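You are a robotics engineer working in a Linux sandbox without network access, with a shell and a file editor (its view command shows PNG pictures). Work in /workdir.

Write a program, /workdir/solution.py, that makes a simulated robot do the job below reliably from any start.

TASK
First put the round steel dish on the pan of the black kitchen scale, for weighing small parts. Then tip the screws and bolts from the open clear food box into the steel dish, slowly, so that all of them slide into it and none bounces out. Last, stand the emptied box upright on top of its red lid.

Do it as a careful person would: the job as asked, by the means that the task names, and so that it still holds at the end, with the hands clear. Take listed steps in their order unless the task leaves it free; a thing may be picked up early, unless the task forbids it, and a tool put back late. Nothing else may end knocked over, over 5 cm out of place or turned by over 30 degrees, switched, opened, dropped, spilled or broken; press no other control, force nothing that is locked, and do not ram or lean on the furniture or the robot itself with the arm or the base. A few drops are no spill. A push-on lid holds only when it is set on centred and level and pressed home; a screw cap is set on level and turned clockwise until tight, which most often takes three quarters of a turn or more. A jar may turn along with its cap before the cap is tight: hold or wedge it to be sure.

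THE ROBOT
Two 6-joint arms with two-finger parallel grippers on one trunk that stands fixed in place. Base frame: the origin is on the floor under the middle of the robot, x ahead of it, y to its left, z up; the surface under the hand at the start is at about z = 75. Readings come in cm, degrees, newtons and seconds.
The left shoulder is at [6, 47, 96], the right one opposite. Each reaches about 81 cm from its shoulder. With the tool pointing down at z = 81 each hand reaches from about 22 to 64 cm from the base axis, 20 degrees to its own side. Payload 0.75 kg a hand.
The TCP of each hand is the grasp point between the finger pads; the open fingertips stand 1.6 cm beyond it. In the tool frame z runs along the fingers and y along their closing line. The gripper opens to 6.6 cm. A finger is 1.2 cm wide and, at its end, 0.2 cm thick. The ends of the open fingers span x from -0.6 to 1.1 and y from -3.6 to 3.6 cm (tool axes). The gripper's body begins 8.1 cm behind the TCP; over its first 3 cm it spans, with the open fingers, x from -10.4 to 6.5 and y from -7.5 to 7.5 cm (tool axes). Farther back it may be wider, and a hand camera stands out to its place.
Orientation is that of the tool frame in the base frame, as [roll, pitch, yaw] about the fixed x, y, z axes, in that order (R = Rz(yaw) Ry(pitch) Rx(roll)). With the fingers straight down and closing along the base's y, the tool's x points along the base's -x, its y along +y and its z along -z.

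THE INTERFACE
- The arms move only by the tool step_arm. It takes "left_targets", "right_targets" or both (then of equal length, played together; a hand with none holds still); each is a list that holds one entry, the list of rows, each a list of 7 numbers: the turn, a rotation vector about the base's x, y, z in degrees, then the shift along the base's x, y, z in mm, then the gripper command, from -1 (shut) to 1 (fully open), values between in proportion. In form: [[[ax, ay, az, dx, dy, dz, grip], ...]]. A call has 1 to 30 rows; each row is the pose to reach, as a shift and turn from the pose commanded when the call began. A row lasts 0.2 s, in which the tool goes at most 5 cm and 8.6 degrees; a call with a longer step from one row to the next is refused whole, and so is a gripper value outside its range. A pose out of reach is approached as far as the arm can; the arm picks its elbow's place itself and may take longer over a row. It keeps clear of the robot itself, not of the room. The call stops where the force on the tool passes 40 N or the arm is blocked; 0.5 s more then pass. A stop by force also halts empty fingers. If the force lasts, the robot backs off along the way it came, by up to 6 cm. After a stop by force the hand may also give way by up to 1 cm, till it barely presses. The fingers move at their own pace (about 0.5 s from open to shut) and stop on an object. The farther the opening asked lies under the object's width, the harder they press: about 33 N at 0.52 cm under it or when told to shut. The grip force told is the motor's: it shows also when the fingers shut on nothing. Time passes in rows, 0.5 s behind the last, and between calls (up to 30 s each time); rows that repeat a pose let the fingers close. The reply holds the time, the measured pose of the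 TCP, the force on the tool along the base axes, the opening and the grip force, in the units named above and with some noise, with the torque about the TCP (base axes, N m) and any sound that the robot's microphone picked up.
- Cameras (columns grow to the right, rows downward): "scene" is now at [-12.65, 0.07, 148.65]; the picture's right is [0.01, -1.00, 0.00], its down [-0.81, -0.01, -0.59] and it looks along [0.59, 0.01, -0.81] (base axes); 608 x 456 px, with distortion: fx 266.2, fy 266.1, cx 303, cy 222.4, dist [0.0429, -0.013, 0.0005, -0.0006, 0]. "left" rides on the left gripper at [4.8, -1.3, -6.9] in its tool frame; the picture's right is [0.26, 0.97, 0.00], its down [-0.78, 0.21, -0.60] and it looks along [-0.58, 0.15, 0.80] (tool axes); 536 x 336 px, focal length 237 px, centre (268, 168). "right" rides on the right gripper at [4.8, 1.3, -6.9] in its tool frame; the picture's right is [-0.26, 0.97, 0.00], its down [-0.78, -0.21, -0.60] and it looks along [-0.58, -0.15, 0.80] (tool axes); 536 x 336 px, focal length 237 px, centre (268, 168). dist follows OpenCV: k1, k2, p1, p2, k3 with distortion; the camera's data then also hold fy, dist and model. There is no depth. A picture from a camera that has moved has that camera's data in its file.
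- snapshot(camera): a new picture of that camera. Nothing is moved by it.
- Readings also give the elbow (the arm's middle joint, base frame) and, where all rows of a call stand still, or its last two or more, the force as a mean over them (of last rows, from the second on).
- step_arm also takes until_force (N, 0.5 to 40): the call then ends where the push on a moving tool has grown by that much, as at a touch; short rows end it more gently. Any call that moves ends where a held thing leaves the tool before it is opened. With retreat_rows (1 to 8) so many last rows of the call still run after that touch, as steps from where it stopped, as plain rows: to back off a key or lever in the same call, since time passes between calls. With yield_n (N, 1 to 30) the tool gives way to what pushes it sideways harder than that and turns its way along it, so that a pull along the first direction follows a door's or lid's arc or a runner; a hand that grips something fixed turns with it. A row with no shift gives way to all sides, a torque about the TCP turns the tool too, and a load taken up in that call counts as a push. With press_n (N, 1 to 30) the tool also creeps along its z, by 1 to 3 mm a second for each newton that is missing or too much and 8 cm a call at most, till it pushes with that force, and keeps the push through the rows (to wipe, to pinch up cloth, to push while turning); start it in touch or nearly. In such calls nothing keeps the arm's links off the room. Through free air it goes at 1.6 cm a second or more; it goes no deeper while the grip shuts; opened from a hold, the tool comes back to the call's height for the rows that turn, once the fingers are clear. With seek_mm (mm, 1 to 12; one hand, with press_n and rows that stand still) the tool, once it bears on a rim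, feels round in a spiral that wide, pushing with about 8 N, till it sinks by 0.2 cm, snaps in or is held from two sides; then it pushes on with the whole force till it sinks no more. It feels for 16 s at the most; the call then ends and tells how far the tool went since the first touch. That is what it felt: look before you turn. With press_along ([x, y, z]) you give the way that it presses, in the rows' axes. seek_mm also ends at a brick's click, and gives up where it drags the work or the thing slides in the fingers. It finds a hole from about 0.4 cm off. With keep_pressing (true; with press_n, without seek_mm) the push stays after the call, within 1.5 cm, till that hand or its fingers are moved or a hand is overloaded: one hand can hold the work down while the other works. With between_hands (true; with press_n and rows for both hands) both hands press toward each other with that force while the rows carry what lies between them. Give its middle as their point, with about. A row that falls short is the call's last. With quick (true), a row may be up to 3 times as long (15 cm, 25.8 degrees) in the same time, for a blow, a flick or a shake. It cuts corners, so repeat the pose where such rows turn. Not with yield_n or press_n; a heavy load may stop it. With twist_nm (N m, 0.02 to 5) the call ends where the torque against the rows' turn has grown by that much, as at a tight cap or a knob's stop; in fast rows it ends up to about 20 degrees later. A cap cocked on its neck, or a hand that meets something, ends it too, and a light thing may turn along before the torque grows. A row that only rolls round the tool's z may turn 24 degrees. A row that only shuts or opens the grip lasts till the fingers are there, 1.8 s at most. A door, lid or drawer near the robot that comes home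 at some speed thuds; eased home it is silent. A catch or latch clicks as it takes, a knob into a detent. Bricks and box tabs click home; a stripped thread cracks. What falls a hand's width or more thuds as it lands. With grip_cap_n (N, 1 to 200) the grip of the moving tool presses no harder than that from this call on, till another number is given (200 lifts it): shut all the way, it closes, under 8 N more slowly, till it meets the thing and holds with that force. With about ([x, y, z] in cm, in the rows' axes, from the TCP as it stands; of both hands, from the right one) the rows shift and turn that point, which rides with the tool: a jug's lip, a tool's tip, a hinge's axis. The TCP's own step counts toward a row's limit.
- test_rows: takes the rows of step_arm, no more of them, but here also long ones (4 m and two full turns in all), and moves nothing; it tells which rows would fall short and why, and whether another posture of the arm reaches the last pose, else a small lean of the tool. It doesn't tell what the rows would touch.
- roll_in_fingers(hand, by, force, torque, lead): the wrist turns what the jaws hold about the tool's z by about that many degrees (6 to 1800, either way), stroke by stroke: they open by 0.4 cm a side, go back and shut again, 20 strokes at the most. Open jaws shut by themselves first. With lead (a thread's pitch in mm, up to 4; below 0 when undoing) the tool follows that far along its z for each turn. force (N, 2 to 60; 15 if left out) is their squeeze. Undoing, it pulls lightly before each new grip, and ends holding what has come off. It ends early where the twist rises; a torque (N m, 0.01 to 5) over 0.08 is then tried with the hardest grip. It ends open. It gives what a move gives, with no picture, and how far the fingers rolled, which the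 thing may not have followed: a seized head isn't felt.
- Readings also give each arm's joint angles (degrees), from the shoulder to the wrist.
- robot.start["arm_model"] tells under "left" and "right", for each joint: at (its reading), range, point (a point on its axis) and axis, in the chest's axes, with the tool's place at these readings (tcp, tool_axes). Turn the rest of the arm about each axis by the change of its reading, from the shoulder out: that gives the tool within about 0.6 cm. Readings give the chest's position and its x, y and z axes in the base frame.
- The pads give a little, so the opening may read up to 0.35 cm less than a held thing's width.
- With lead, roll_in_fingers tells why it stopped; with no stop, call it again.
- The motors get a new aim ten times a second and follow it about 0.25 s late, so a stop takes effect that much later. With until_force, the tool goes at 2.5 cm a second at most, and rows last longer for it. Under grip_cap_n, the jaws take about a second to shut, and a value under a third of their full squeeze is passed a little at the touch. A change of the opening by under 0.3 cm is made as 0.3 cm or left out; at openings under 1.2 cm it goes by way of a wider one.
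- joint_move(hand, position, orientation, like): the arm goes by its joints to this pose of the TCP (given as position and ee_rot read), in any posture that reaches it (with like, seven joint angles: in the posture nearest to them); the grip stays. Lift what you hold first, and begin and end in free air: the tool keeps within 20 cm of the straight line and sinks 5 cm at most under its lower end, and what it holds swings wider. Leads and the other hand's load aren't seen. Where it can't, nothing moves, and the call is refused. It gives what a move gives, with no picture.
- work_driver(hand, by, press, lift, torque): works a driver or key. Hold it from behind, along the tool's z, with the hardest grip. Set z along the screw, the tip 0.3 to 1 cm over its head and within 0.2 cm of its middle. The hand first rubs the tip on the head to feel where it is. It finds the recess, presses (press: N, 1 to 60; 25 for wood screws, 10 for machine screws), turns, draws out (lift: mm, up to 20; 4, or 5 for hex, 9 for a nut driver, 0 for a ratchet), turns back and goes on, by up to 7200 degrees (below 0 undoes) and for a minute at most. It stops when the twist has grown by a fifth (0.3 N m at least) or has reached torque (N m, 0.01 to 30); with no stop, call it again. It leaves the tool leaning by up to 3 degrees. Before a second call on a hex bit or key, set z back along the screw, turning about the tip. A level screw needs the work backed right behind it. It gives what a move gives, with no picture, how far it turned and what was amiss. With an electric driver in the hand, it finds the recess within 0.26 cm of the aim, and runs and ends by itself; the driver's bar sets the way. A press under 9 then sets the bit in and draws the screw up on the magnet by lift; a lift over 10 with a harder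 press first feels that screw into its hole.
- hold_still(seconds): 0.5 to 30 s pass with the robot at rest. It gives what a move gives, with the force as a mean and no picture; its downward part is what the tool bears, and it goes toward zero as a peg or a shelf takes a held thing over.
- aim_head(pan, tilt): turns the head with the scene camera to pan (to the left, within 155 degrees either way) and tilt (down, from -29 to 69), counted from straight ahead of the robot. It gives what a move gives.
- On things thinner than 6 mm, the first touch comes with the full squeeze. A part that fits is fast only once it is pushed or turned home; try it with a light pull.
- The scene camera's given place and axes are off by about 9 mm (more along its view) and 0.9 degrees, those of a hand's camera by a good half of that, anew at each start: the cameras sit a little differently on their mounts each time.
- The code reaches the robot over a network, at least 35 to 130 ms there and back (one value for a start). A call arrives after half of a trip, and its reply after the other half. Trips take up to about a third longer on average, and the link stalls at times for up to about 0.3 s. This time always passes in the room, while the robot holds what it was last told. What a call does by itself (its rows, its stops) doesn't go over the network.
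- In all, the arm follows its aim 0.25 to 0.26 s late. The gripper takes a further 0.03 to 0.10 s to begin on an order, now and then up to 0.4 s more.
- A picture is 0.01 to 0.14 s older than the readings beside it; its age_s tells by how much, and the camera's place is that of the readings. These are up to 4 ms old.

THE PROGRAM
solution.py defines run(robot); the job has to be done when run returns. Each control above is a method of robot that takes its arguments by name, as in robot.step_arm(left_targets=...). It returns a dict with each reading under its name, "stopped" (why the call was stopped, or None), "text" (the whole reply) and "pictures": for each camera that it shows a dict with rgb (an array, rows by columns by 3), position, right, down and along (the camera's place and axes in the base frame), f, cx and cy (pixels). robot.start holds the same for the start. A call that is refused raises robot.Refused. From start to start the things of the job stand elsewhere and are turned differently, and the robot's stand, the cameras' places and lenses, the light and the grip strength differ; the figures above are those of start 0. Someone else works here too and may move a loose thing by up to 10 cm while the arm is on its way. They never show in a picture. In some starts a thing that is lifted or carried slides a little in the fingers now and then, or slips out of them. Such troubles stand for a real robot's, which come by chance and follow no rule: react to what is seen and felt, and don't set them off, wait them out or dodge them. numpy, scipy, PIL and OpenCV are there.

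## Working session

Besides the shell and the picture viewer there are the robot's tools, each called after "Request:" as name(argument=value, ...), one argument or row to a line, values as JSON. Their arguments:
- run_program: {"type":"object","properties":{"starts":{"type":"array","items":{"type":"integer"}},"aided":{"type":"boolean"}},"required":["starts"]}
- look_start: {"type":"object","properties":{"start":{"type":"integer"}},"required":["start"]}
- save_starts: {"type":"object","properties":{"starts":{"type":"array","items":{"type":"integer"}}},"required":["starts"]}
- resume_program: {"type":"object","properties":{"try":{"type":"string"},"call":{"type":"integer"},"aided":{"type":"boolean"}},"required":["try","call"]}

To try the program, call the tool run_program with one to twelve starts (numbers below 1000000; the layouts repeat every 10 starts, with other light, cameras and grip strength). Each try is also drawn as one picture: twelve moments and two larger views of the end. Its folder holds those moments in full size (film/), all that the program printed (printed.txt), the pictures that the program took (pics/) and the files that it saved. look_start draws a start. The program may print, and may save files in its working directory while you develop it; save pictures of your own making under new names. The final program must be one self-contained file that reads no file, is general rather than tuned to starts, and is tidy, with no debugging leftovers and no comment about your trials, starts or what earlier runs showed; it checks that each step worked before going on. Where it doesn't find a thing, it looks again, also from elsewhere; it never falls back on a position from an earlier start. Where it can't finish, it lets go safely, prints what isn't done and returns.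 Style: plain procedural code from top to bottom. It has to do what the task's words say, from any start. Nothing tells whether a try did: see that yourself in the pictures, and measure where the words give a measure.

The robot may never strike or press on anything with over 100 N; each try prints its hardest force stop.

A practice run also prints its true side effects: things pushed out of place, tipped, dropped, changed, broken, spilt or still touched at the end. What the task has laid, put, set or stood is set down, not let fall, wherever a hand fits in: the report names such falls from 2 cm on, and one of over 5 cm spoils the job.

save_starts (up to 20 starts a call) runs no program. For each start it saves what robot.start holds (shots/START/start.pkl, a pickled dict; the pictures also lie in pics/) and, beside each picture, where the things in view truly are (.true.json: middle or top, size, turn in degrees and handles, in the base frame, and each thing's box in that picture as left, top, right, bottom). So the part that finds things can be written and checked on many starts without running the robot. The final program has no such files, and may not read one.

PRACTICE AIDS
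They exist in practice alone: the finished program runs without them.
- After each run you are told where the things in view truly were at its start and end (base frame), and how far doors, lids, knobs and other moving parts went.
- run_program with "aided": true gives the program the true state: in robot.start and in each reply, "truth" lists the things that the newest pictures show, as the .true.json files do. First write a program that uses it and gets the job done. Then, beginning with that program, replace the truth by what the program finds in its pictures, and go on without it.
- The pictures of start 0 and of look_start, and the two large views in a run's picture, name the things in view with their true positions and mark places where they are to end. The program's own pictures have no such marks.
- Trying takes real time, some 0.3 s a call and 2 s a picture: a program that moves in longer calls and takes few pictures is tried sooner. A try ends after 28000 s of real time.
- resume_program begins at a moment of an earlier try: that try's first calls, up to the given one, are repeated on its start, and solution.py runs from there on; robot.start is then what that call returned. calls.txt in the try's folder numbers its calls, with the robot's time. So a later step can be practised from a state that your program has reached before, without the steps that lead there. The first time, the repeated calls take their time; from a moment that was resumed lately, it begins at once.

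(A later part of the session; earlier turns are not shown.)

View /workdir/m_left.png

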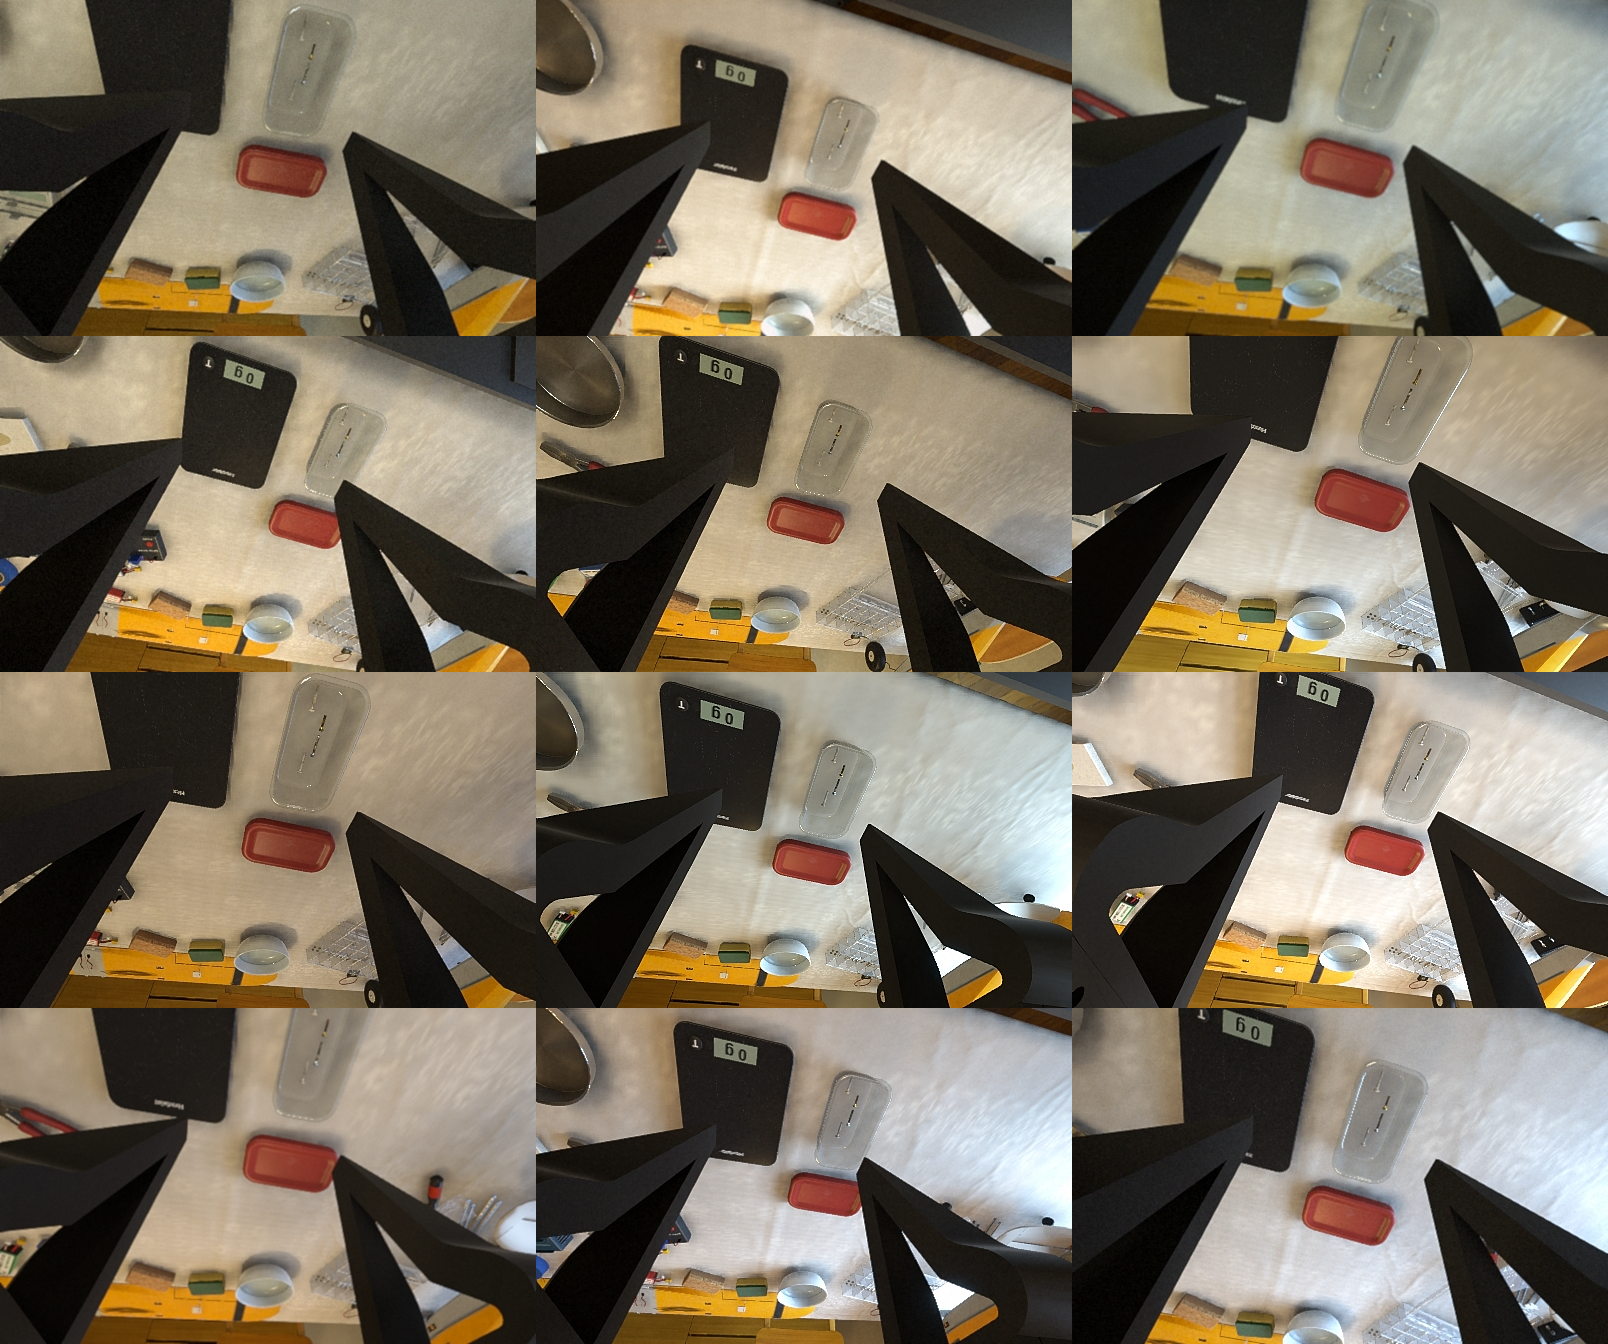

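View /workdir/m_right.png

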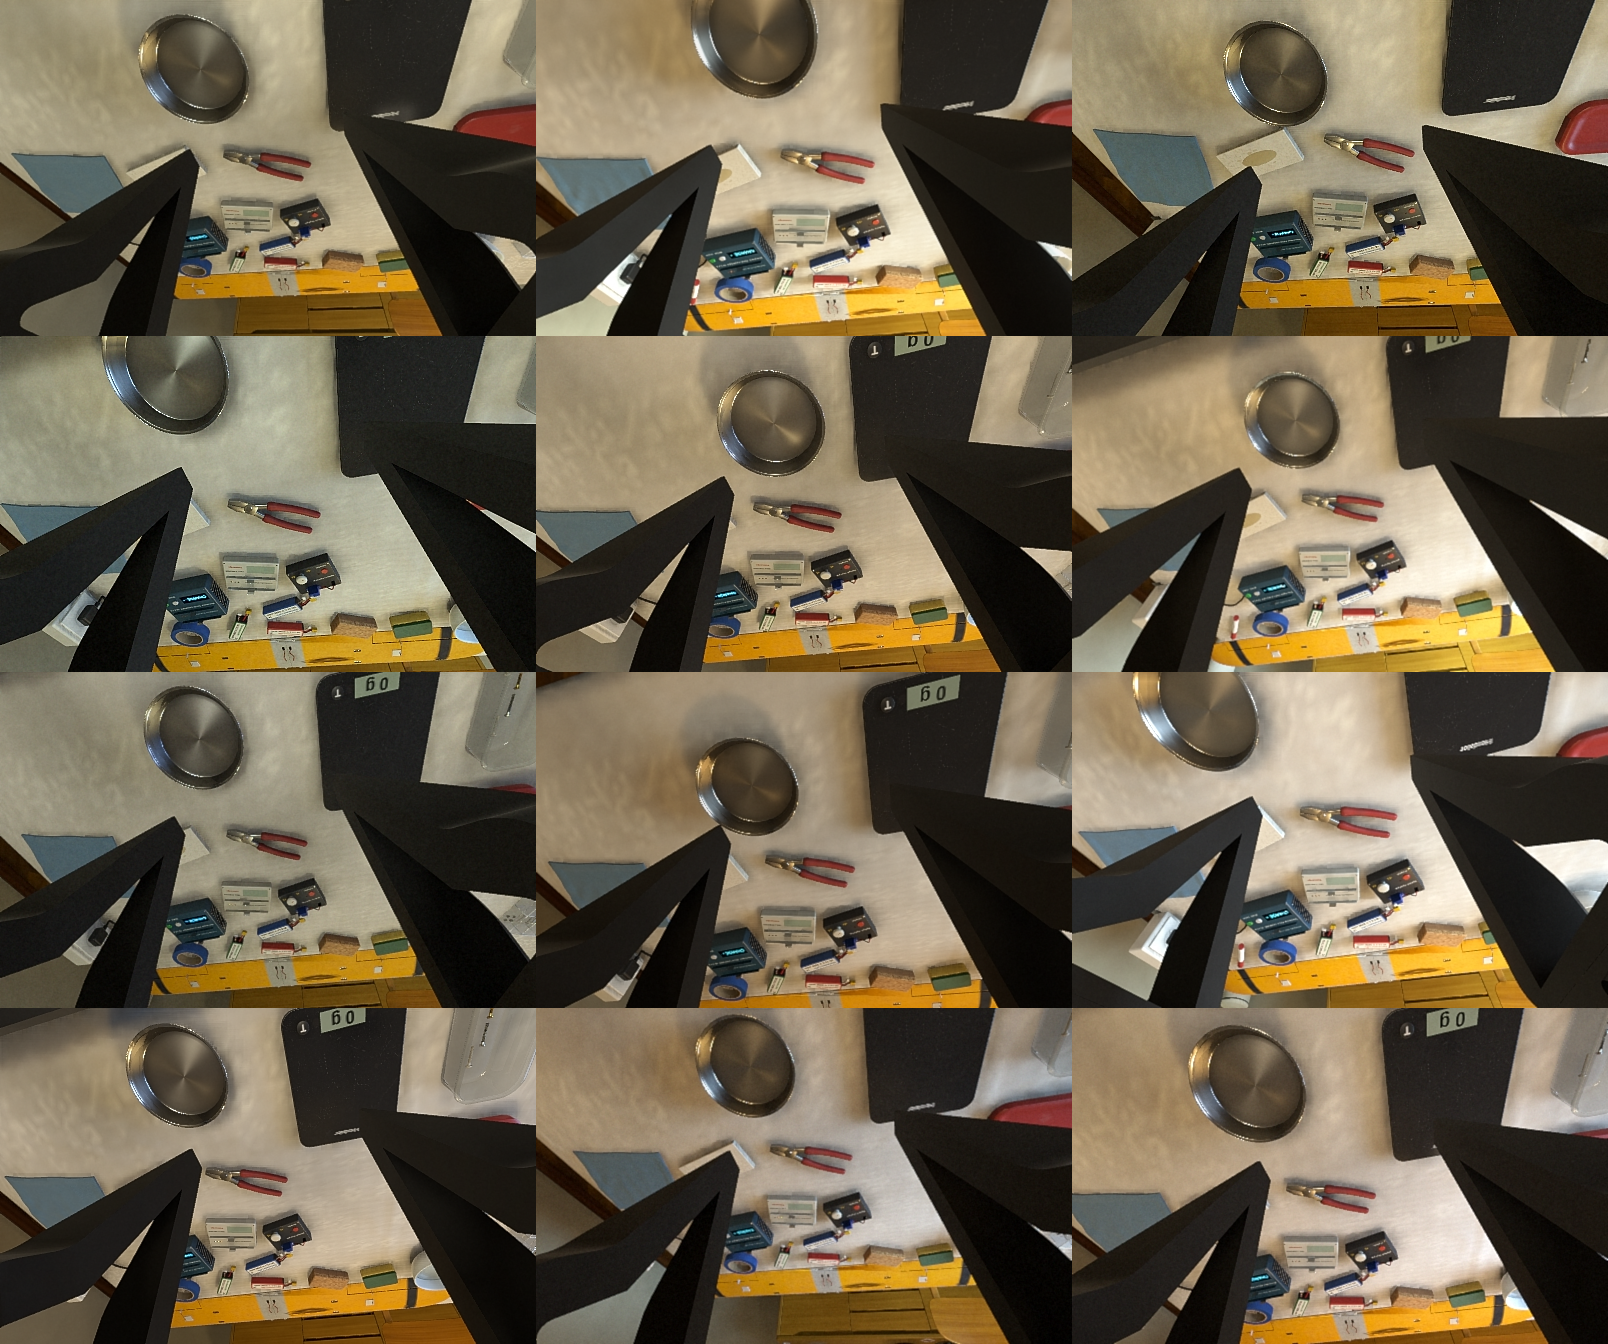

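View /workdir/z.png

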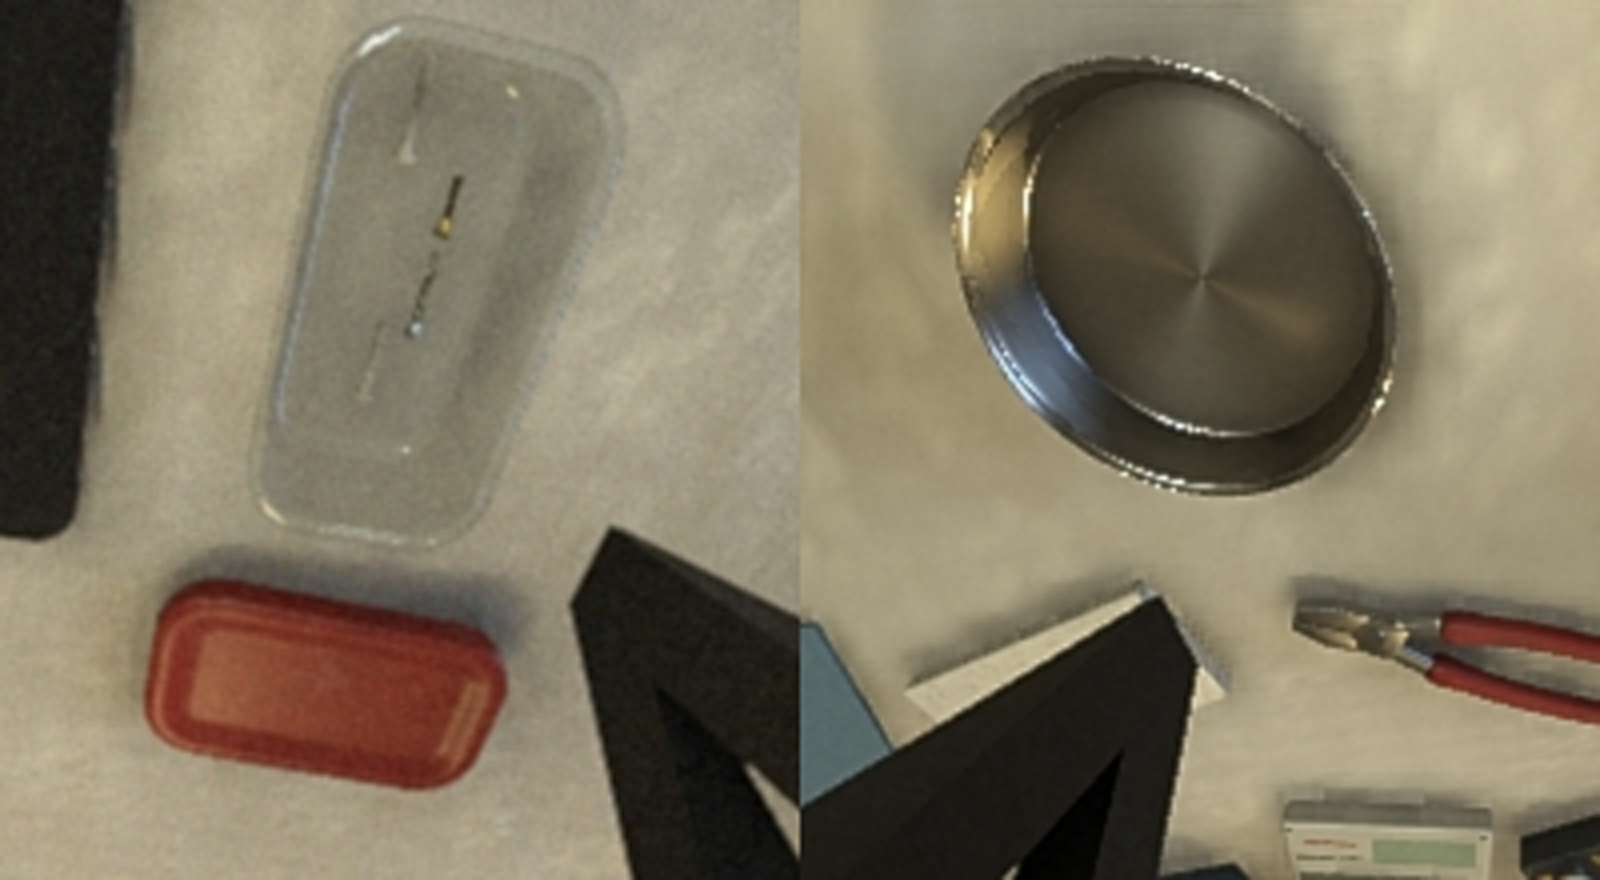

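```bash
mkdir -p /workdir/dev && cd /workdir && cat > solution.py <<'EOF'
import numpy as np, pickle, os, sys, time
from scipy.spatial.transform import Rotation as Rot
LOG=[]
def pose(r,h):
    return np.array(r[h+'_position'],float), Rot.from_euler('xyz',r[h+'_ee_rot'],degrees=True)
def down(yaw,pitch=0):
    return Rot.from_euler('z',yaw,degrees=True)*Rot.from_euler('y',-pitch,degrees=True)*Rot.from_matrix(np.diag([-1.,1,-1]))
def run(robot):
    print(os.getcwd(), sys.path, os.listdir('.'), [a for a in dir(robot) if not a.startswith('_')])
    r=robot.start
    def move(h,p,R,grip=1,step=2.5,astep=6):
        nonlocal r
        p0,R0=pose(r,h)
        d=np.array(p)-p0; rv=(R*R0.inv()).as_rotvec(degrees=True)
        n=int(max(np.linalg.norm(d)/step,np.linalg.norm(rv)/astep,1)+.999)
        rows=[[*(rv*k/n),*(d*10*k/n),grip] for k in range(1,n+1)]
        t=time.time()
        r=robot.step_arm(**{h+'_targets':[[[float(v) for v in x] for x in rows]]})
        p1,R1=pose(r,h)
        print(h,'n',n,'err',np.round(p1-p,2),np.round((R1*R.inv()).as_rotvec(degrees=True),1),r['stopped'],r[h+'_wrist_force'],r['time_s'],list(r['pictures']),round(time.time()-t,2),r[h+'_joint angles'])
    def snap(c,tag):
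        s=robot.snapshot(camera=c)
        p=dict(s['pictures'][c])
        LOG.append(dict(tag=tag,cam=c,pic=p,r={k:v for k,v in r.items() if k!='pictures'},truth=s.get('truth')))
        return s
    move('right',[25,-40,105],down(0))
    print(r['text']); print(r.keys())
    for p,yaw,pit in [([30,8,100],0,0),([30,8,100],0,0),([30,8,100],0,0),([28,0,92],0,0),([33,12,92],-50,0),([38,14,92],-90,0),([33,12,92],-50,-20),([33,12,95],-50,30),([34,18,92],0,0),([45,22,92],0,0),([40,25,88],-50,0),([50,22,88],-50,0)]:
        move('left',p,down(yaw,pit))
        s=snap('left','L')
    print(s['text'],s.keys())
    move('left',[25,40,105],down(0))
    snap('scene','S')
    for p,yaw,pit in [([30,-8,100],0,0),([28,-5,92],0,0),([33,-12,92],50,0),([38,-14,92],90,0),([30,-30,92],50,0),([30,-33,85],50,0),([30,-33,85],-40,0)]:
        move('right',p,down(yaw,pit))
        s=snap('right','R')
    pickle.dump(LOG,open('log.pkl','wb'))
EOF
```

```text
(no output)
```

Request:
run_program(
  starts=[0],
  aided=true,
)

```text
start 0: the program ran to its end; ended at 46 s after 41 calls; force stops 0; side effects: none; picture: runs/002_start0/film.png
truly, at the start (base frame, cm): steel parts dish middle [36.4, -27.5, 77.1], turned -144.0 degrees; kitchen scale pan top [41.8, -1.0, 76.8], turned -90.0 degrees; food box middle [38.0, 18.0, 78.0], turned 0.0 degrees; steel bolt middle [38.3, 19.2, 75.6], turned -90.0 degrees; brass bolt middle [35.2, 19.2, 75.6], turned -90.0 degrees; nylon wing screw middle [41.0, 18.0, 75.7], turned -90.0 degrees; nylon wing screw middle [32.6, 17.1, 75.7], turned -90.0 degrees; lid middle [57.0, 19.9, 76.3], turned -90.0 degrees; kitchen scale tare button middle [31.4, -6.5, 76.9], slid to -0.0 (shut 0.0, open 0.2); kitchen scale middle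 [40.0, -1.0, 75.9], turned -90.0 degrees; pliers middle [55.8, -21.7, 75.8], turned -118.0 degrees
truly, at the end (base frame, cm): steel parts dish middle [36.4, -27.5, 77.1], turned -144.0 degrees; kitchen scale pan top [41.8, -1.0, 76.8], turned -90.0 degrees; food box middle [38.0, 18.0, 78.0], turned 0.0 degrees; nylon wing screw middle [41.0, 18.0, 75.7], turned -90.0 degrees; lid middle [57.0, 19.9, 76.3], turned -90.0 degrees; kitchen scale tare button middle [31.4, -6.5, 76.9], slid to -0.0 (shut 0.0, open 0.2); foam repair panel middle [55.0, -43.5, 75.8], turned -76.0 degrees; pliers middle [55.8, -21.7, 75.8], turned -118.0 degrees; kitchen scale middle [40.0, -1.0, 75.9], turned -90.0 degrees; cell checker middle [72.5, -30.5, 76.8], turned -103.0 degrees; cleaning rag middle [56.7, -66.8, 75.3], its own corners [[48.9, -54.7, 75.3], [44.6, -73.9, 75.3], [63.9, -78.3, 75.4], [68.3, -59.1, 75.3]], 100% lying open
truly, parts that move: kitchen scale tare button slides from 0 (shut) to 2 (open) mm: -0 at the start, -0 to -0 on the way, -0 at the end; compartment box lid turns from 0 (shut) to 181 (open) degrees: 181 at the start, 181 to 181 on the way, 181 at the end; servo tester power button slides from 0 (shut) to 2 (open) mm: -0 at the start, -0 to -0 on the way, -0 at the end; servo tester knob turns from -120 (shut) to 120 (open) degrees: -120 at the start, -120 to -120 on the way, -120 at the end
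 86.4, 58.1]
left n 1 err [-0.02 -0.06  0.02] [-0.2 -0.2 -0.1] None [0.5, -0.9, 6.2] 4.9 [] 0.84 [58.5, 19.9, 0.0, 74.3, 0.0, 85.6, 58.4]
left n 1 err [-0.03 -0.07 -0.14] [-0.1 -0.1  0.3] None [-2.9, 3.4, 1.6] 5.8 [] 0.87 [58.5, 20.1, 0.0, 74.3, 0.0, 85.5, 58.7]
left n 5 err [-0.09  0.57 -0.3 ] [0.9 0.3 0.1] None [-7.0, 17.0, -1.6] 7.5 [] 1.68 [64.8, 35.3, 0.0, 65.1, -0.1, 80.6, 64.8]
left n 9 err [ 0.02 -0.4  -1.31] [1.  2.2 0.1] None [12.2, -14.8, -2.5] 10.0 [] 2.62 [52.2, 23.1, 0.0, 87.7, 1.1, 71.5, 1.9]
left n 7 err [-0.14  0.11  0.55] [-1.2  1.4 -0. ] None [-6.4, 5.7, -4.9] 12.1 [] 3.32 [45.1, 22.9, 0.0, 84.2, 1.9, 73.1, -45.5]
left n 8 err [0.24 0.01 0.79] [ 0.3 -1.6 -0.9] None [-11.6, 16.2, -2.7] 14.4 [] 2.42 [52.5, 33.6, 0.0, 68.1, -0.8, 97.6, 1.8]
left n 9 err [-0.01 -0.06 -1.06] [1.4 1.6 0.1] None [9.1, -11.2, -1.2] 16.9 [] 2.8 [53.0, 4.5, 0.0, 113.0, -2.0, 34.7, 4.4]
left n 10 err [-0.29  0.    1.26] [ 0.4 -2.3 -0.9] None [-10.0, 11.1, -2.7] 19.5 [] 2.71 [47.3, 11.4, 0.0, 100.2, -2.1, 67.2, 47.1]
left n 5 err [-0.06 -0.08 -0.23] [0.2 0.1 0.9] None [-14.1, 9.1, -1.3] 21.2 [] 1.79 [32.9, 24.4, 0.0, 83.3, -0.1, 72.6, 33.7]
left n 9 err [ 0.07  0.03 -1.05] [0.6 2.5 0.2] None [15.0, -9.2, -3.8] 23.7 [] 2.65 [32.4, 19.5, 0.0, 101.4, 0.9, 61.6, -17.8]
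left n 5 err [-0.21 -0.01  1.14] [-1.1 -1.3 -0.3] None [-15.0, 8.4, -0.1] 25.6 [] 1.86 [29.6, 32.7, 0.0, 74.6, 0.4, 71.1, -20.8]
taken dict_keys(['stopped', 'text', 'taken', 'truth', 'pictures'])
left n 14 err [ 0.91 -0.4   0.08] [ 0.8 -0.  -0.5] None [9.5, -4.6, 3.3] 29.1 [] 3.82 [21.0, -27.6, 0.0, 118.2, -0.7, 89.8, 20.5]
right n 14 err [-0.21 -0.36 -0.16] [ 0.1 -0.5  0. ] None [-7.8, -14.4, -5.1] 32.6 [] 4.54 [58.6, 19.0, 0.0, 76.0, -0.4, 84.7, 58.6]
right n 4 err [0.23 0.05 0.25] [-0.3 -0.4  0.4] None [1.1, 2.2, 5.7] 34.1 [] 1.6 [62.3, 26.5, 0.0, 79.0, -0.5, 74.7, 62.0]
right n 9 err [-0.35  0.21 -1.69] [-1.7  1.8 -0.5] None [11.2, 14.6, -1.3] 36.6 [] 2.87 [52.7, 22.9, 0.0, 88.8, 0.5, 70.9, 3.0]
right n 7 err [-0.08 -0.09  0.52] [ 1.4  1.6 -0.1] None [-5.1, -3.9, -3.3] 38.6 [] 2.4 [45.0, 23.0, 0.0, 84.0, 2.2, 73.2, -45.6]
right n 8 err [0.18 0.09 0.68] [-1.  -0.2  1. ] None [9.9, 8.7, -0.2] 40.9 [] 2.41 [35.9, -5.4, 0.0, 122.8, -1.0, 63.0, -14.7]
right n 4 err [ 0.05 -0.05  1.01] [ 0.6 -1.3 -0.5] None [0.8, 2.2, 6.4] 42.4 [] 1.66 [30.2, -1.6, 0.0, 133.9, -0.2, 46.4, -19.1]
right n 15 err [-0.15 -0.13 -0.41] [-0.4 -0.2  0.1] None [-4.1, -1.9, 6.0] 46.1 [] 4.18 [30.5, 1.1, 0.0, 134.2, -0.6, 44.8, 70.8]
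```

```bash
cd /workdir; ls -R runs | head -80; head -30 runs/002_start0/printed.txt; head -8 runs/002_start0/calls.txt | cut -c1-300
```

```text
runs:
002_start0

runs/002_start0:
calls.txt
film
film.png
log.pkl
pics
printed.txt
solution.py

runs/002_start0/film:
00_0s.png
01_6s.png
02_12s.png
03_12s.png
04_20s.png
05_26s.png
06_29s.png
07_34s.png
08_41s.png
09_41s.png
10_46s.png
11_46s.png

runs/002_start0/pics:
000_left.json
000_left.png
000_right.json
000_right.png
000_scene.json
000_scene.png
003_left.json
003_left.png
005_left.json
005_left.png
008_left.json
008_left.png
010_left.json
010_left.png
012_left.json
012_left.png
015_left.json
015_left.png
017_left.json
017_left.png
019_left.json
019_left.png
022_left.json
022_left.png
024_left.json
024_left.png
026_left.json
026_left.png
029_left.json
029_left.png
031_scene.json
031_scene.png
033_right.json
033_right.png
035_right.json
035_right.png
038_right.json
038_right.png
040_right.json
040_right.png
043_right.json
043_right.png
045_right.json
045_right.png
048_right.json
048_right.png
right n 11 err [0.25 0.19 0.53] [ 0.5  0.1 -0. ] None [9.5, 4.6, 2.3] 2.8 [] 3.14 [20.0, -29.3, 0.0, 118.5, 0.5, 90.7, 19.9]
time_s: 2.8
left_position: [33.5, 11.58, 104.79]
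left_ee_rot: [179.5, -0.3, 180.0]
left_wrist_force: [2.2, -1.6, 2.9]
left_ft_torque: [0.17, 0.28, -0.02]
left_opening: 6.61
left_grip_force: 0.0
left_joint angles: [52.2, 18.4, 0.0, 67.4, 0.0, 94.8, 52.1]
left_elbow: [15.29, 35.0, 122.59]
right_position: [25.25, -39.81, 105.53]
right_ee_rot: [179.5, -0.1, 180.0]
right_wrist_force: [9.5, 4.6, 2.3]
right_ft_torque: [0.1, -0.44, -0.01]
right_opening: 6.61
right_grip_force: 0.1
right_joint angles: [20.0, -29.3, 0.0, 118.5, 0.5, 90.7, 19.9]
right_elbow: [-2.91, -50.21, 125.12]
right joints allow a turn about the tool's z of: [150.0, -190.0]
chest position: [0.0, -0.02, 96.0]
chest axes: [[1.0, 0.0, 0.0], [0.0, 1.0, 0.0], [0.0, 0.0, 1.0]]
head pan, tilt: [0.5, 54.1]
dict_keys(['stopped', 'text', 'time_s', 'left_position', 'left_ee_rot', 'left_wrist_force', 'left_ft_torque', 'left_opening', 'left_grip_force', 'left_joint angles', 'left_elbow', 'right_position', 'right_ee_rot', 'right_wrist_force', 'right_ft_torque', 'right_opening', 'right_grip_force', 'right_joint angles', 'right_elbow', "right joints allow a turn about the tool's z of", 'chest position', 'chest axes', 'head pan, tilt', 'truth', 'pictures'])
left n 3 err [-0.01  0.15  0.78] [-0.5 -0.4 -0.2] None [1.2, -0.6, 5.3] 4.0 [] 1.3 [58.3, 19.3, 0.0, 73.8, 0.0, 86.4, 58.1]
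left n 1 err [-0.02 -0.06  0.02] [-0.2 -0.2 -0.1] None [0.5, -0.9, 6.2] 4.9 [] 0.84 [58.5, 19.9, 0.0, 74.3, 0.0, 85.6, 58.4]
left n 1 err [-0.03 -0.07 -0.14] [-0.1 -0.1  0.3] None [-2.9, 3.4, 1.6] 5.8 [] 0.87 [58.5, 20.1, 0.0, 74.3, 0.0, 85.5, 58.7]
left n 5 err [-0.09  0.57 -0.3 ] [0.9 0.3 0.1] None [-7.0, 17.0, -1.6] 7.5 [] 1.68 [64.8, 35.3, 0.0, 65.1, -0.1, 80.6, 64.8]
left n 9 err [ 0.02 -0.4  -1.31] [1.  2.2 0.1] None [12.2, -14.8, -2.5] 10.0 [] 2.62 [52.2, 23.1, 0.0, 87.7, 1.1, 71.5, 1.9]
left n 7 err [-0.14  0.11  0.55] [-1.2  1.4 -0. ] None [-6.4, 5.7, -4.9] 12.1 [] 3.32 [45.1, 22.9, 0.0, 84.2, 1.9, 73.1, -45.5]
1 2.8 s step_arm
2 4.0 s step_arm
3 4.1 s snapshot
4 4.9 s step_arm
5 5.0 s snapshot
6 5.8 s step_arm
7 5.9 s snapshot
8 7.5 s step_arm
```

```bash
cd /workdir; cat > dev/mont.py <<'EOF'
import cv2, numpy as np, sys, glob
def mont(ims, out, cols=3, scale=1.0, labels=None):
    H=max(i.shape[0] for i in ims); W=max(i.shape[1] for i in ims)
    t=[]
    for k,i in enumerate(ims):
        a=np.zeros((H,W,3),np.uint8); a[:i.shape[0],:i.shape[1]]=i
        if labels: cv2.putText(a,str(labels[k]),(4,H-6),0,0.5,(0,255,0),1)
        t.append(a)
    while len(t)%cols: t.append(np.zeros((H,W,3),np.uint8))
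    a=np.vstack([np.hstack(t[k:k+cols]) for k in range(0,len(t),cols)])
    if scale!=1: a=cv2.resize(a,None,fx=scale,fy=scale,interpolation=cv2.INTER_AREA if scale<1 else cv2.INTER_CUBIC)
    cv2.imwrite(out,a)
if __name__=='__main__':
    fs=sys.argv[4:]
    mont([cv2.imread(f) for f in fs],sys.argv[1],int(sys.argv[2]),float(sys.argv[3]),[f.split('/')[-1] for f in fs])
EOF
python3 dev/mont.py m.png 3 1 $(ls runs/002_start0/pics/*_left.png | tail -10) runs/002_start0/pics/04[38]_right.png; python3 -c "
import cv2
a=cv2.imread('runs/002_start0/pics/031_scene.png')[130:300,190:450]
cv2.imwrite('z.png',cv2.resize(a,None,fx=4,fy=4,interpolation=cv2.INTER_CUBIC))"
```

```text
(no output)
```

View /workdir/m.png

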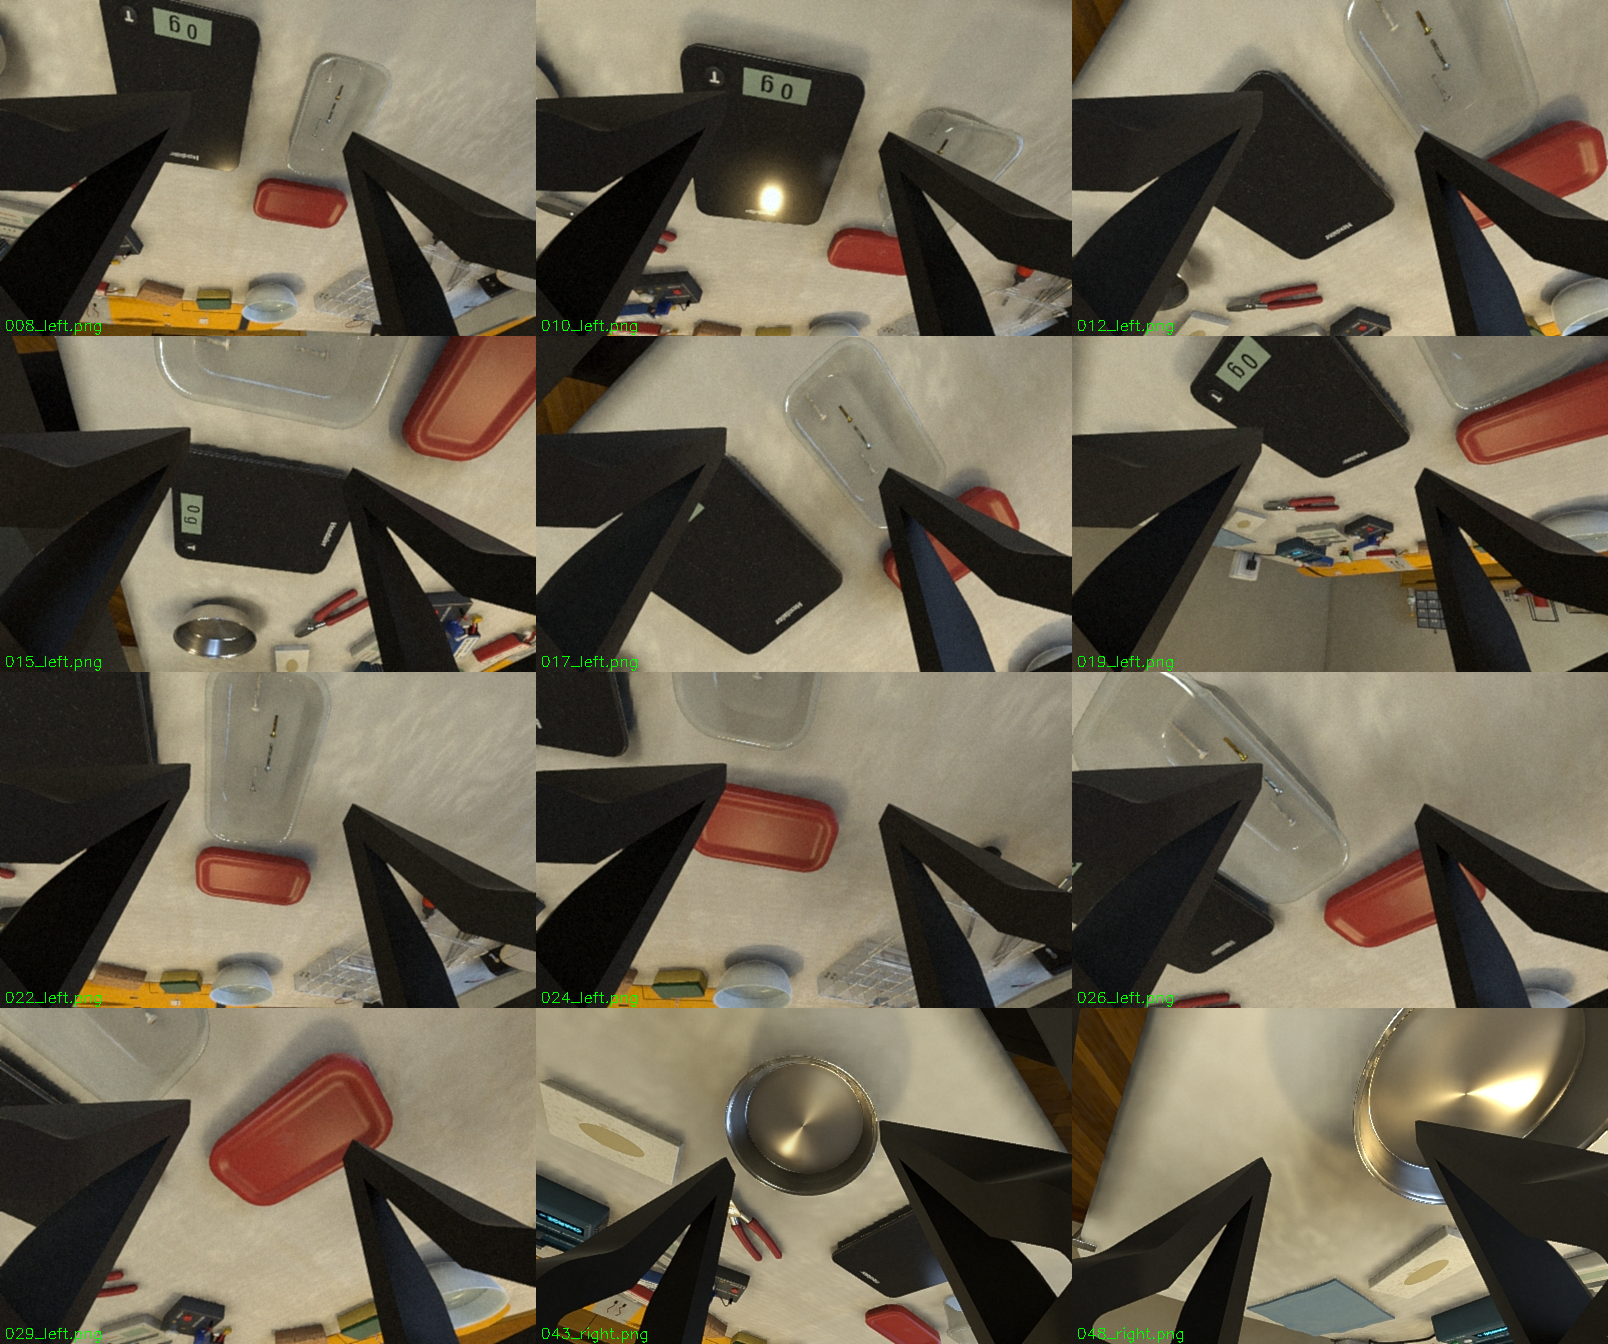

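View /workdir/z.png

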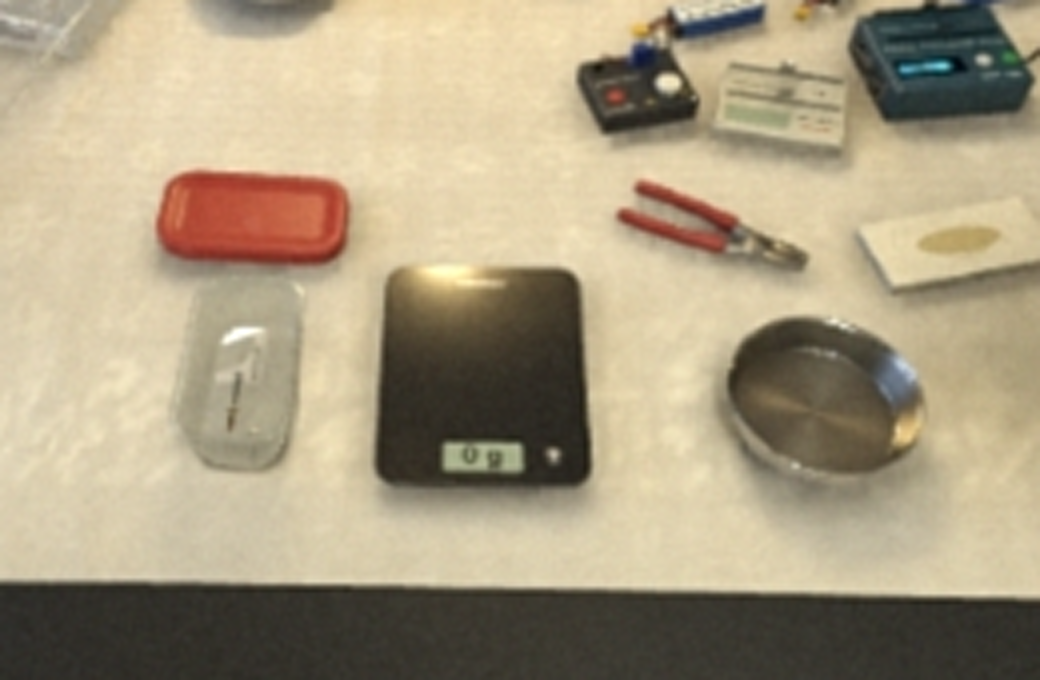

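View /workdir/runs/002_start0/film.png

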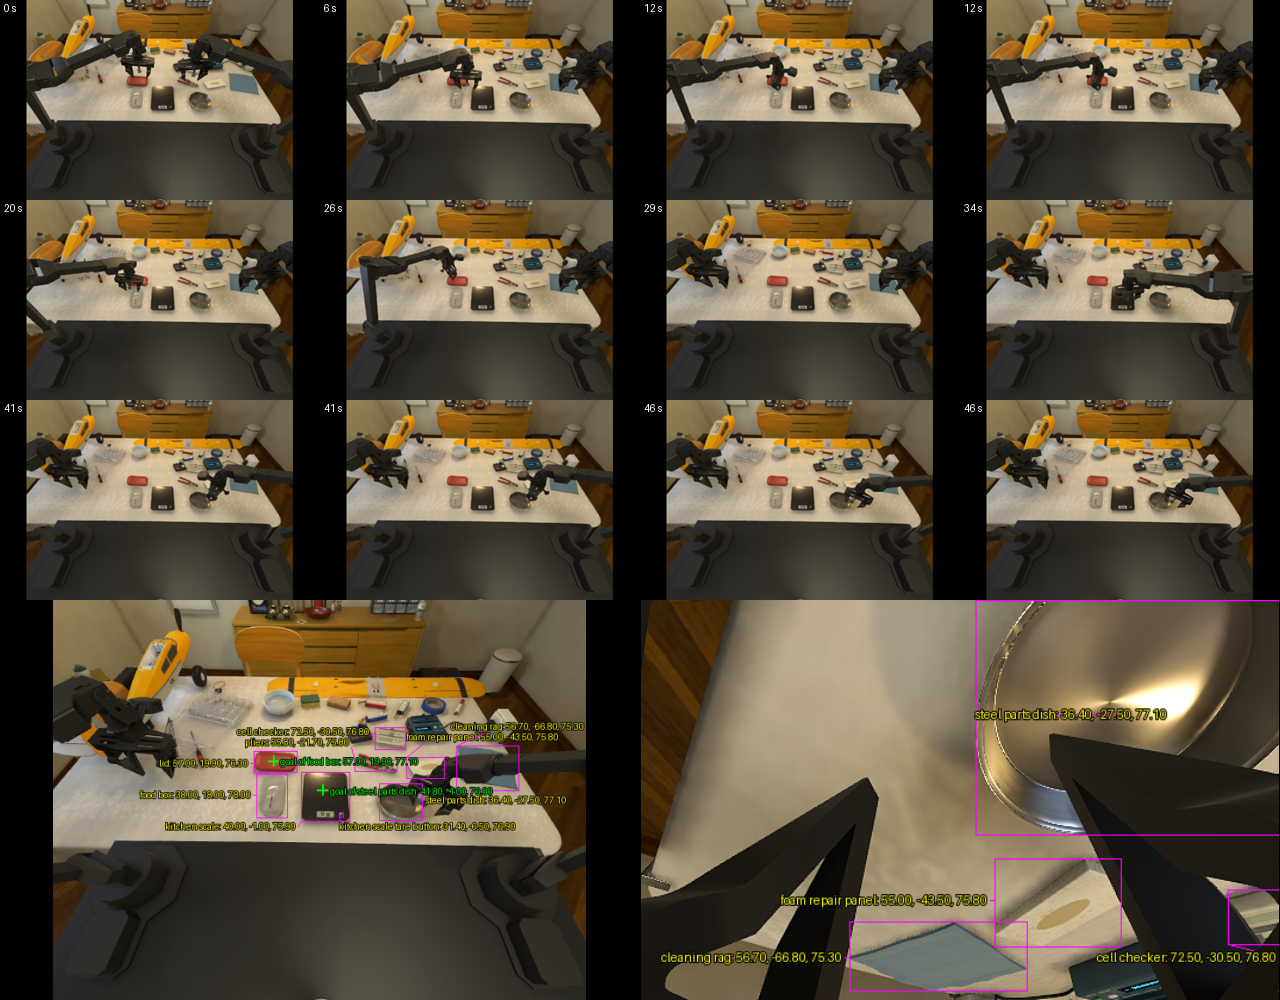

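```bash
cd /workdir; cat > dev/geo.py <<'EOF'
import numpy as np, cv2
from scipy.spatial.transform import Rotation as Rot
def camR(p): 
    M=np.array([p['right'],p['down'],p['along']],float).T
    return Rot.from_matrix(M).as_matrix()
def proj(p,X,R=None,t=None):
    R=camR(p) if R is None else R; t=np.array(p['position']) if t is None else t
    c=(np.asarray(X,float)-t)@R
    x=c[...,0]/c[...,2]; y=c[...,1]/c[...,2]
    if 'dist' in p:
        k1,k2,p1,p2,k3=p['dist']; r2=x*x+y*y; s=1+k1*r2+k2*r2*r2+k3*r2**3
        x,y=x*s+2*p1*x*y+p2*(r2+2*x*x), y*s+p1*(r2+2*y*y)+2*p2*x*y
    return np.stack([p['f']*x+p['cx'],p.get('fy',p['f'])*y+p['cy']],-1)
def rrect(L,W,r,z,n=120):
    pts=[]
    for k,(sx,sy) in enumerate([(1,1),(-1,1),(-1,-1),(1,-1)]):
        a=np.radians(np.linspace(90*k,90*k+90,12))
        pts+=list(np.c_[sx*(L/2-r)+r*np.cos(a),sy*(W/2-r)+r*np.sin(a)])
    pts=np.array(pts+[pts[0]]); s=np.r_[0,np.cumsum(np.linalg.norm(np.diff(pts,axis=0),axis=1))]
    u=np.linspace(0,s[-1],n,endpoint=False)
    return np.c_[np.interp(u,s,pts[:,0]),np.interp(u,s,pts[:,1]),np.full(n,z)]
def place(P,x,y,yaw,z=75):
    return P@Rot.from_euler('z',yaw,degrees=True).as_matrix().T+[x,y,z]
def draw(im,uv,col,s=1):
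    for u in uv:
        if np.all(np.abs(u)<5000): cv2.circle(im,(int(round((u[0])*s*16)),int(round((u[1])*s*16))),10,col,-1,cv2.LINE_AA,4)
EOF
cat > dev/ov.py <<'EOF'
import pickle,sys; sys.path.insert(0,'dev')
from geo import *; from mont import mont
L=pickle.load(open('runs/002_start0/log.pkl','rb'))
M=[place(rrect(22,17,1.5,1.8),40,-1,0),place(rrect(16.2,9,2.3,6.1),38,18,0),place(rrect(17,9.8,2.5,1.5),57,19.9,90),place(rrect(14.8,14.8,7.4,4.2),36.4,-27.5,0)]
ims=[]
for e in [L[i] for i in (2,3,4,5,6,7,8,11,13,14,17,19)]:
    p=e['pic']; im=p['rgb'][...,::-1].copy()
    for m in M: draw(im,proj(p,m),(0,255,0))
    ims.append(im)
mont(ims,'m.png')
EOF
python3 dev/ov.py
```

```text
(no output)
```

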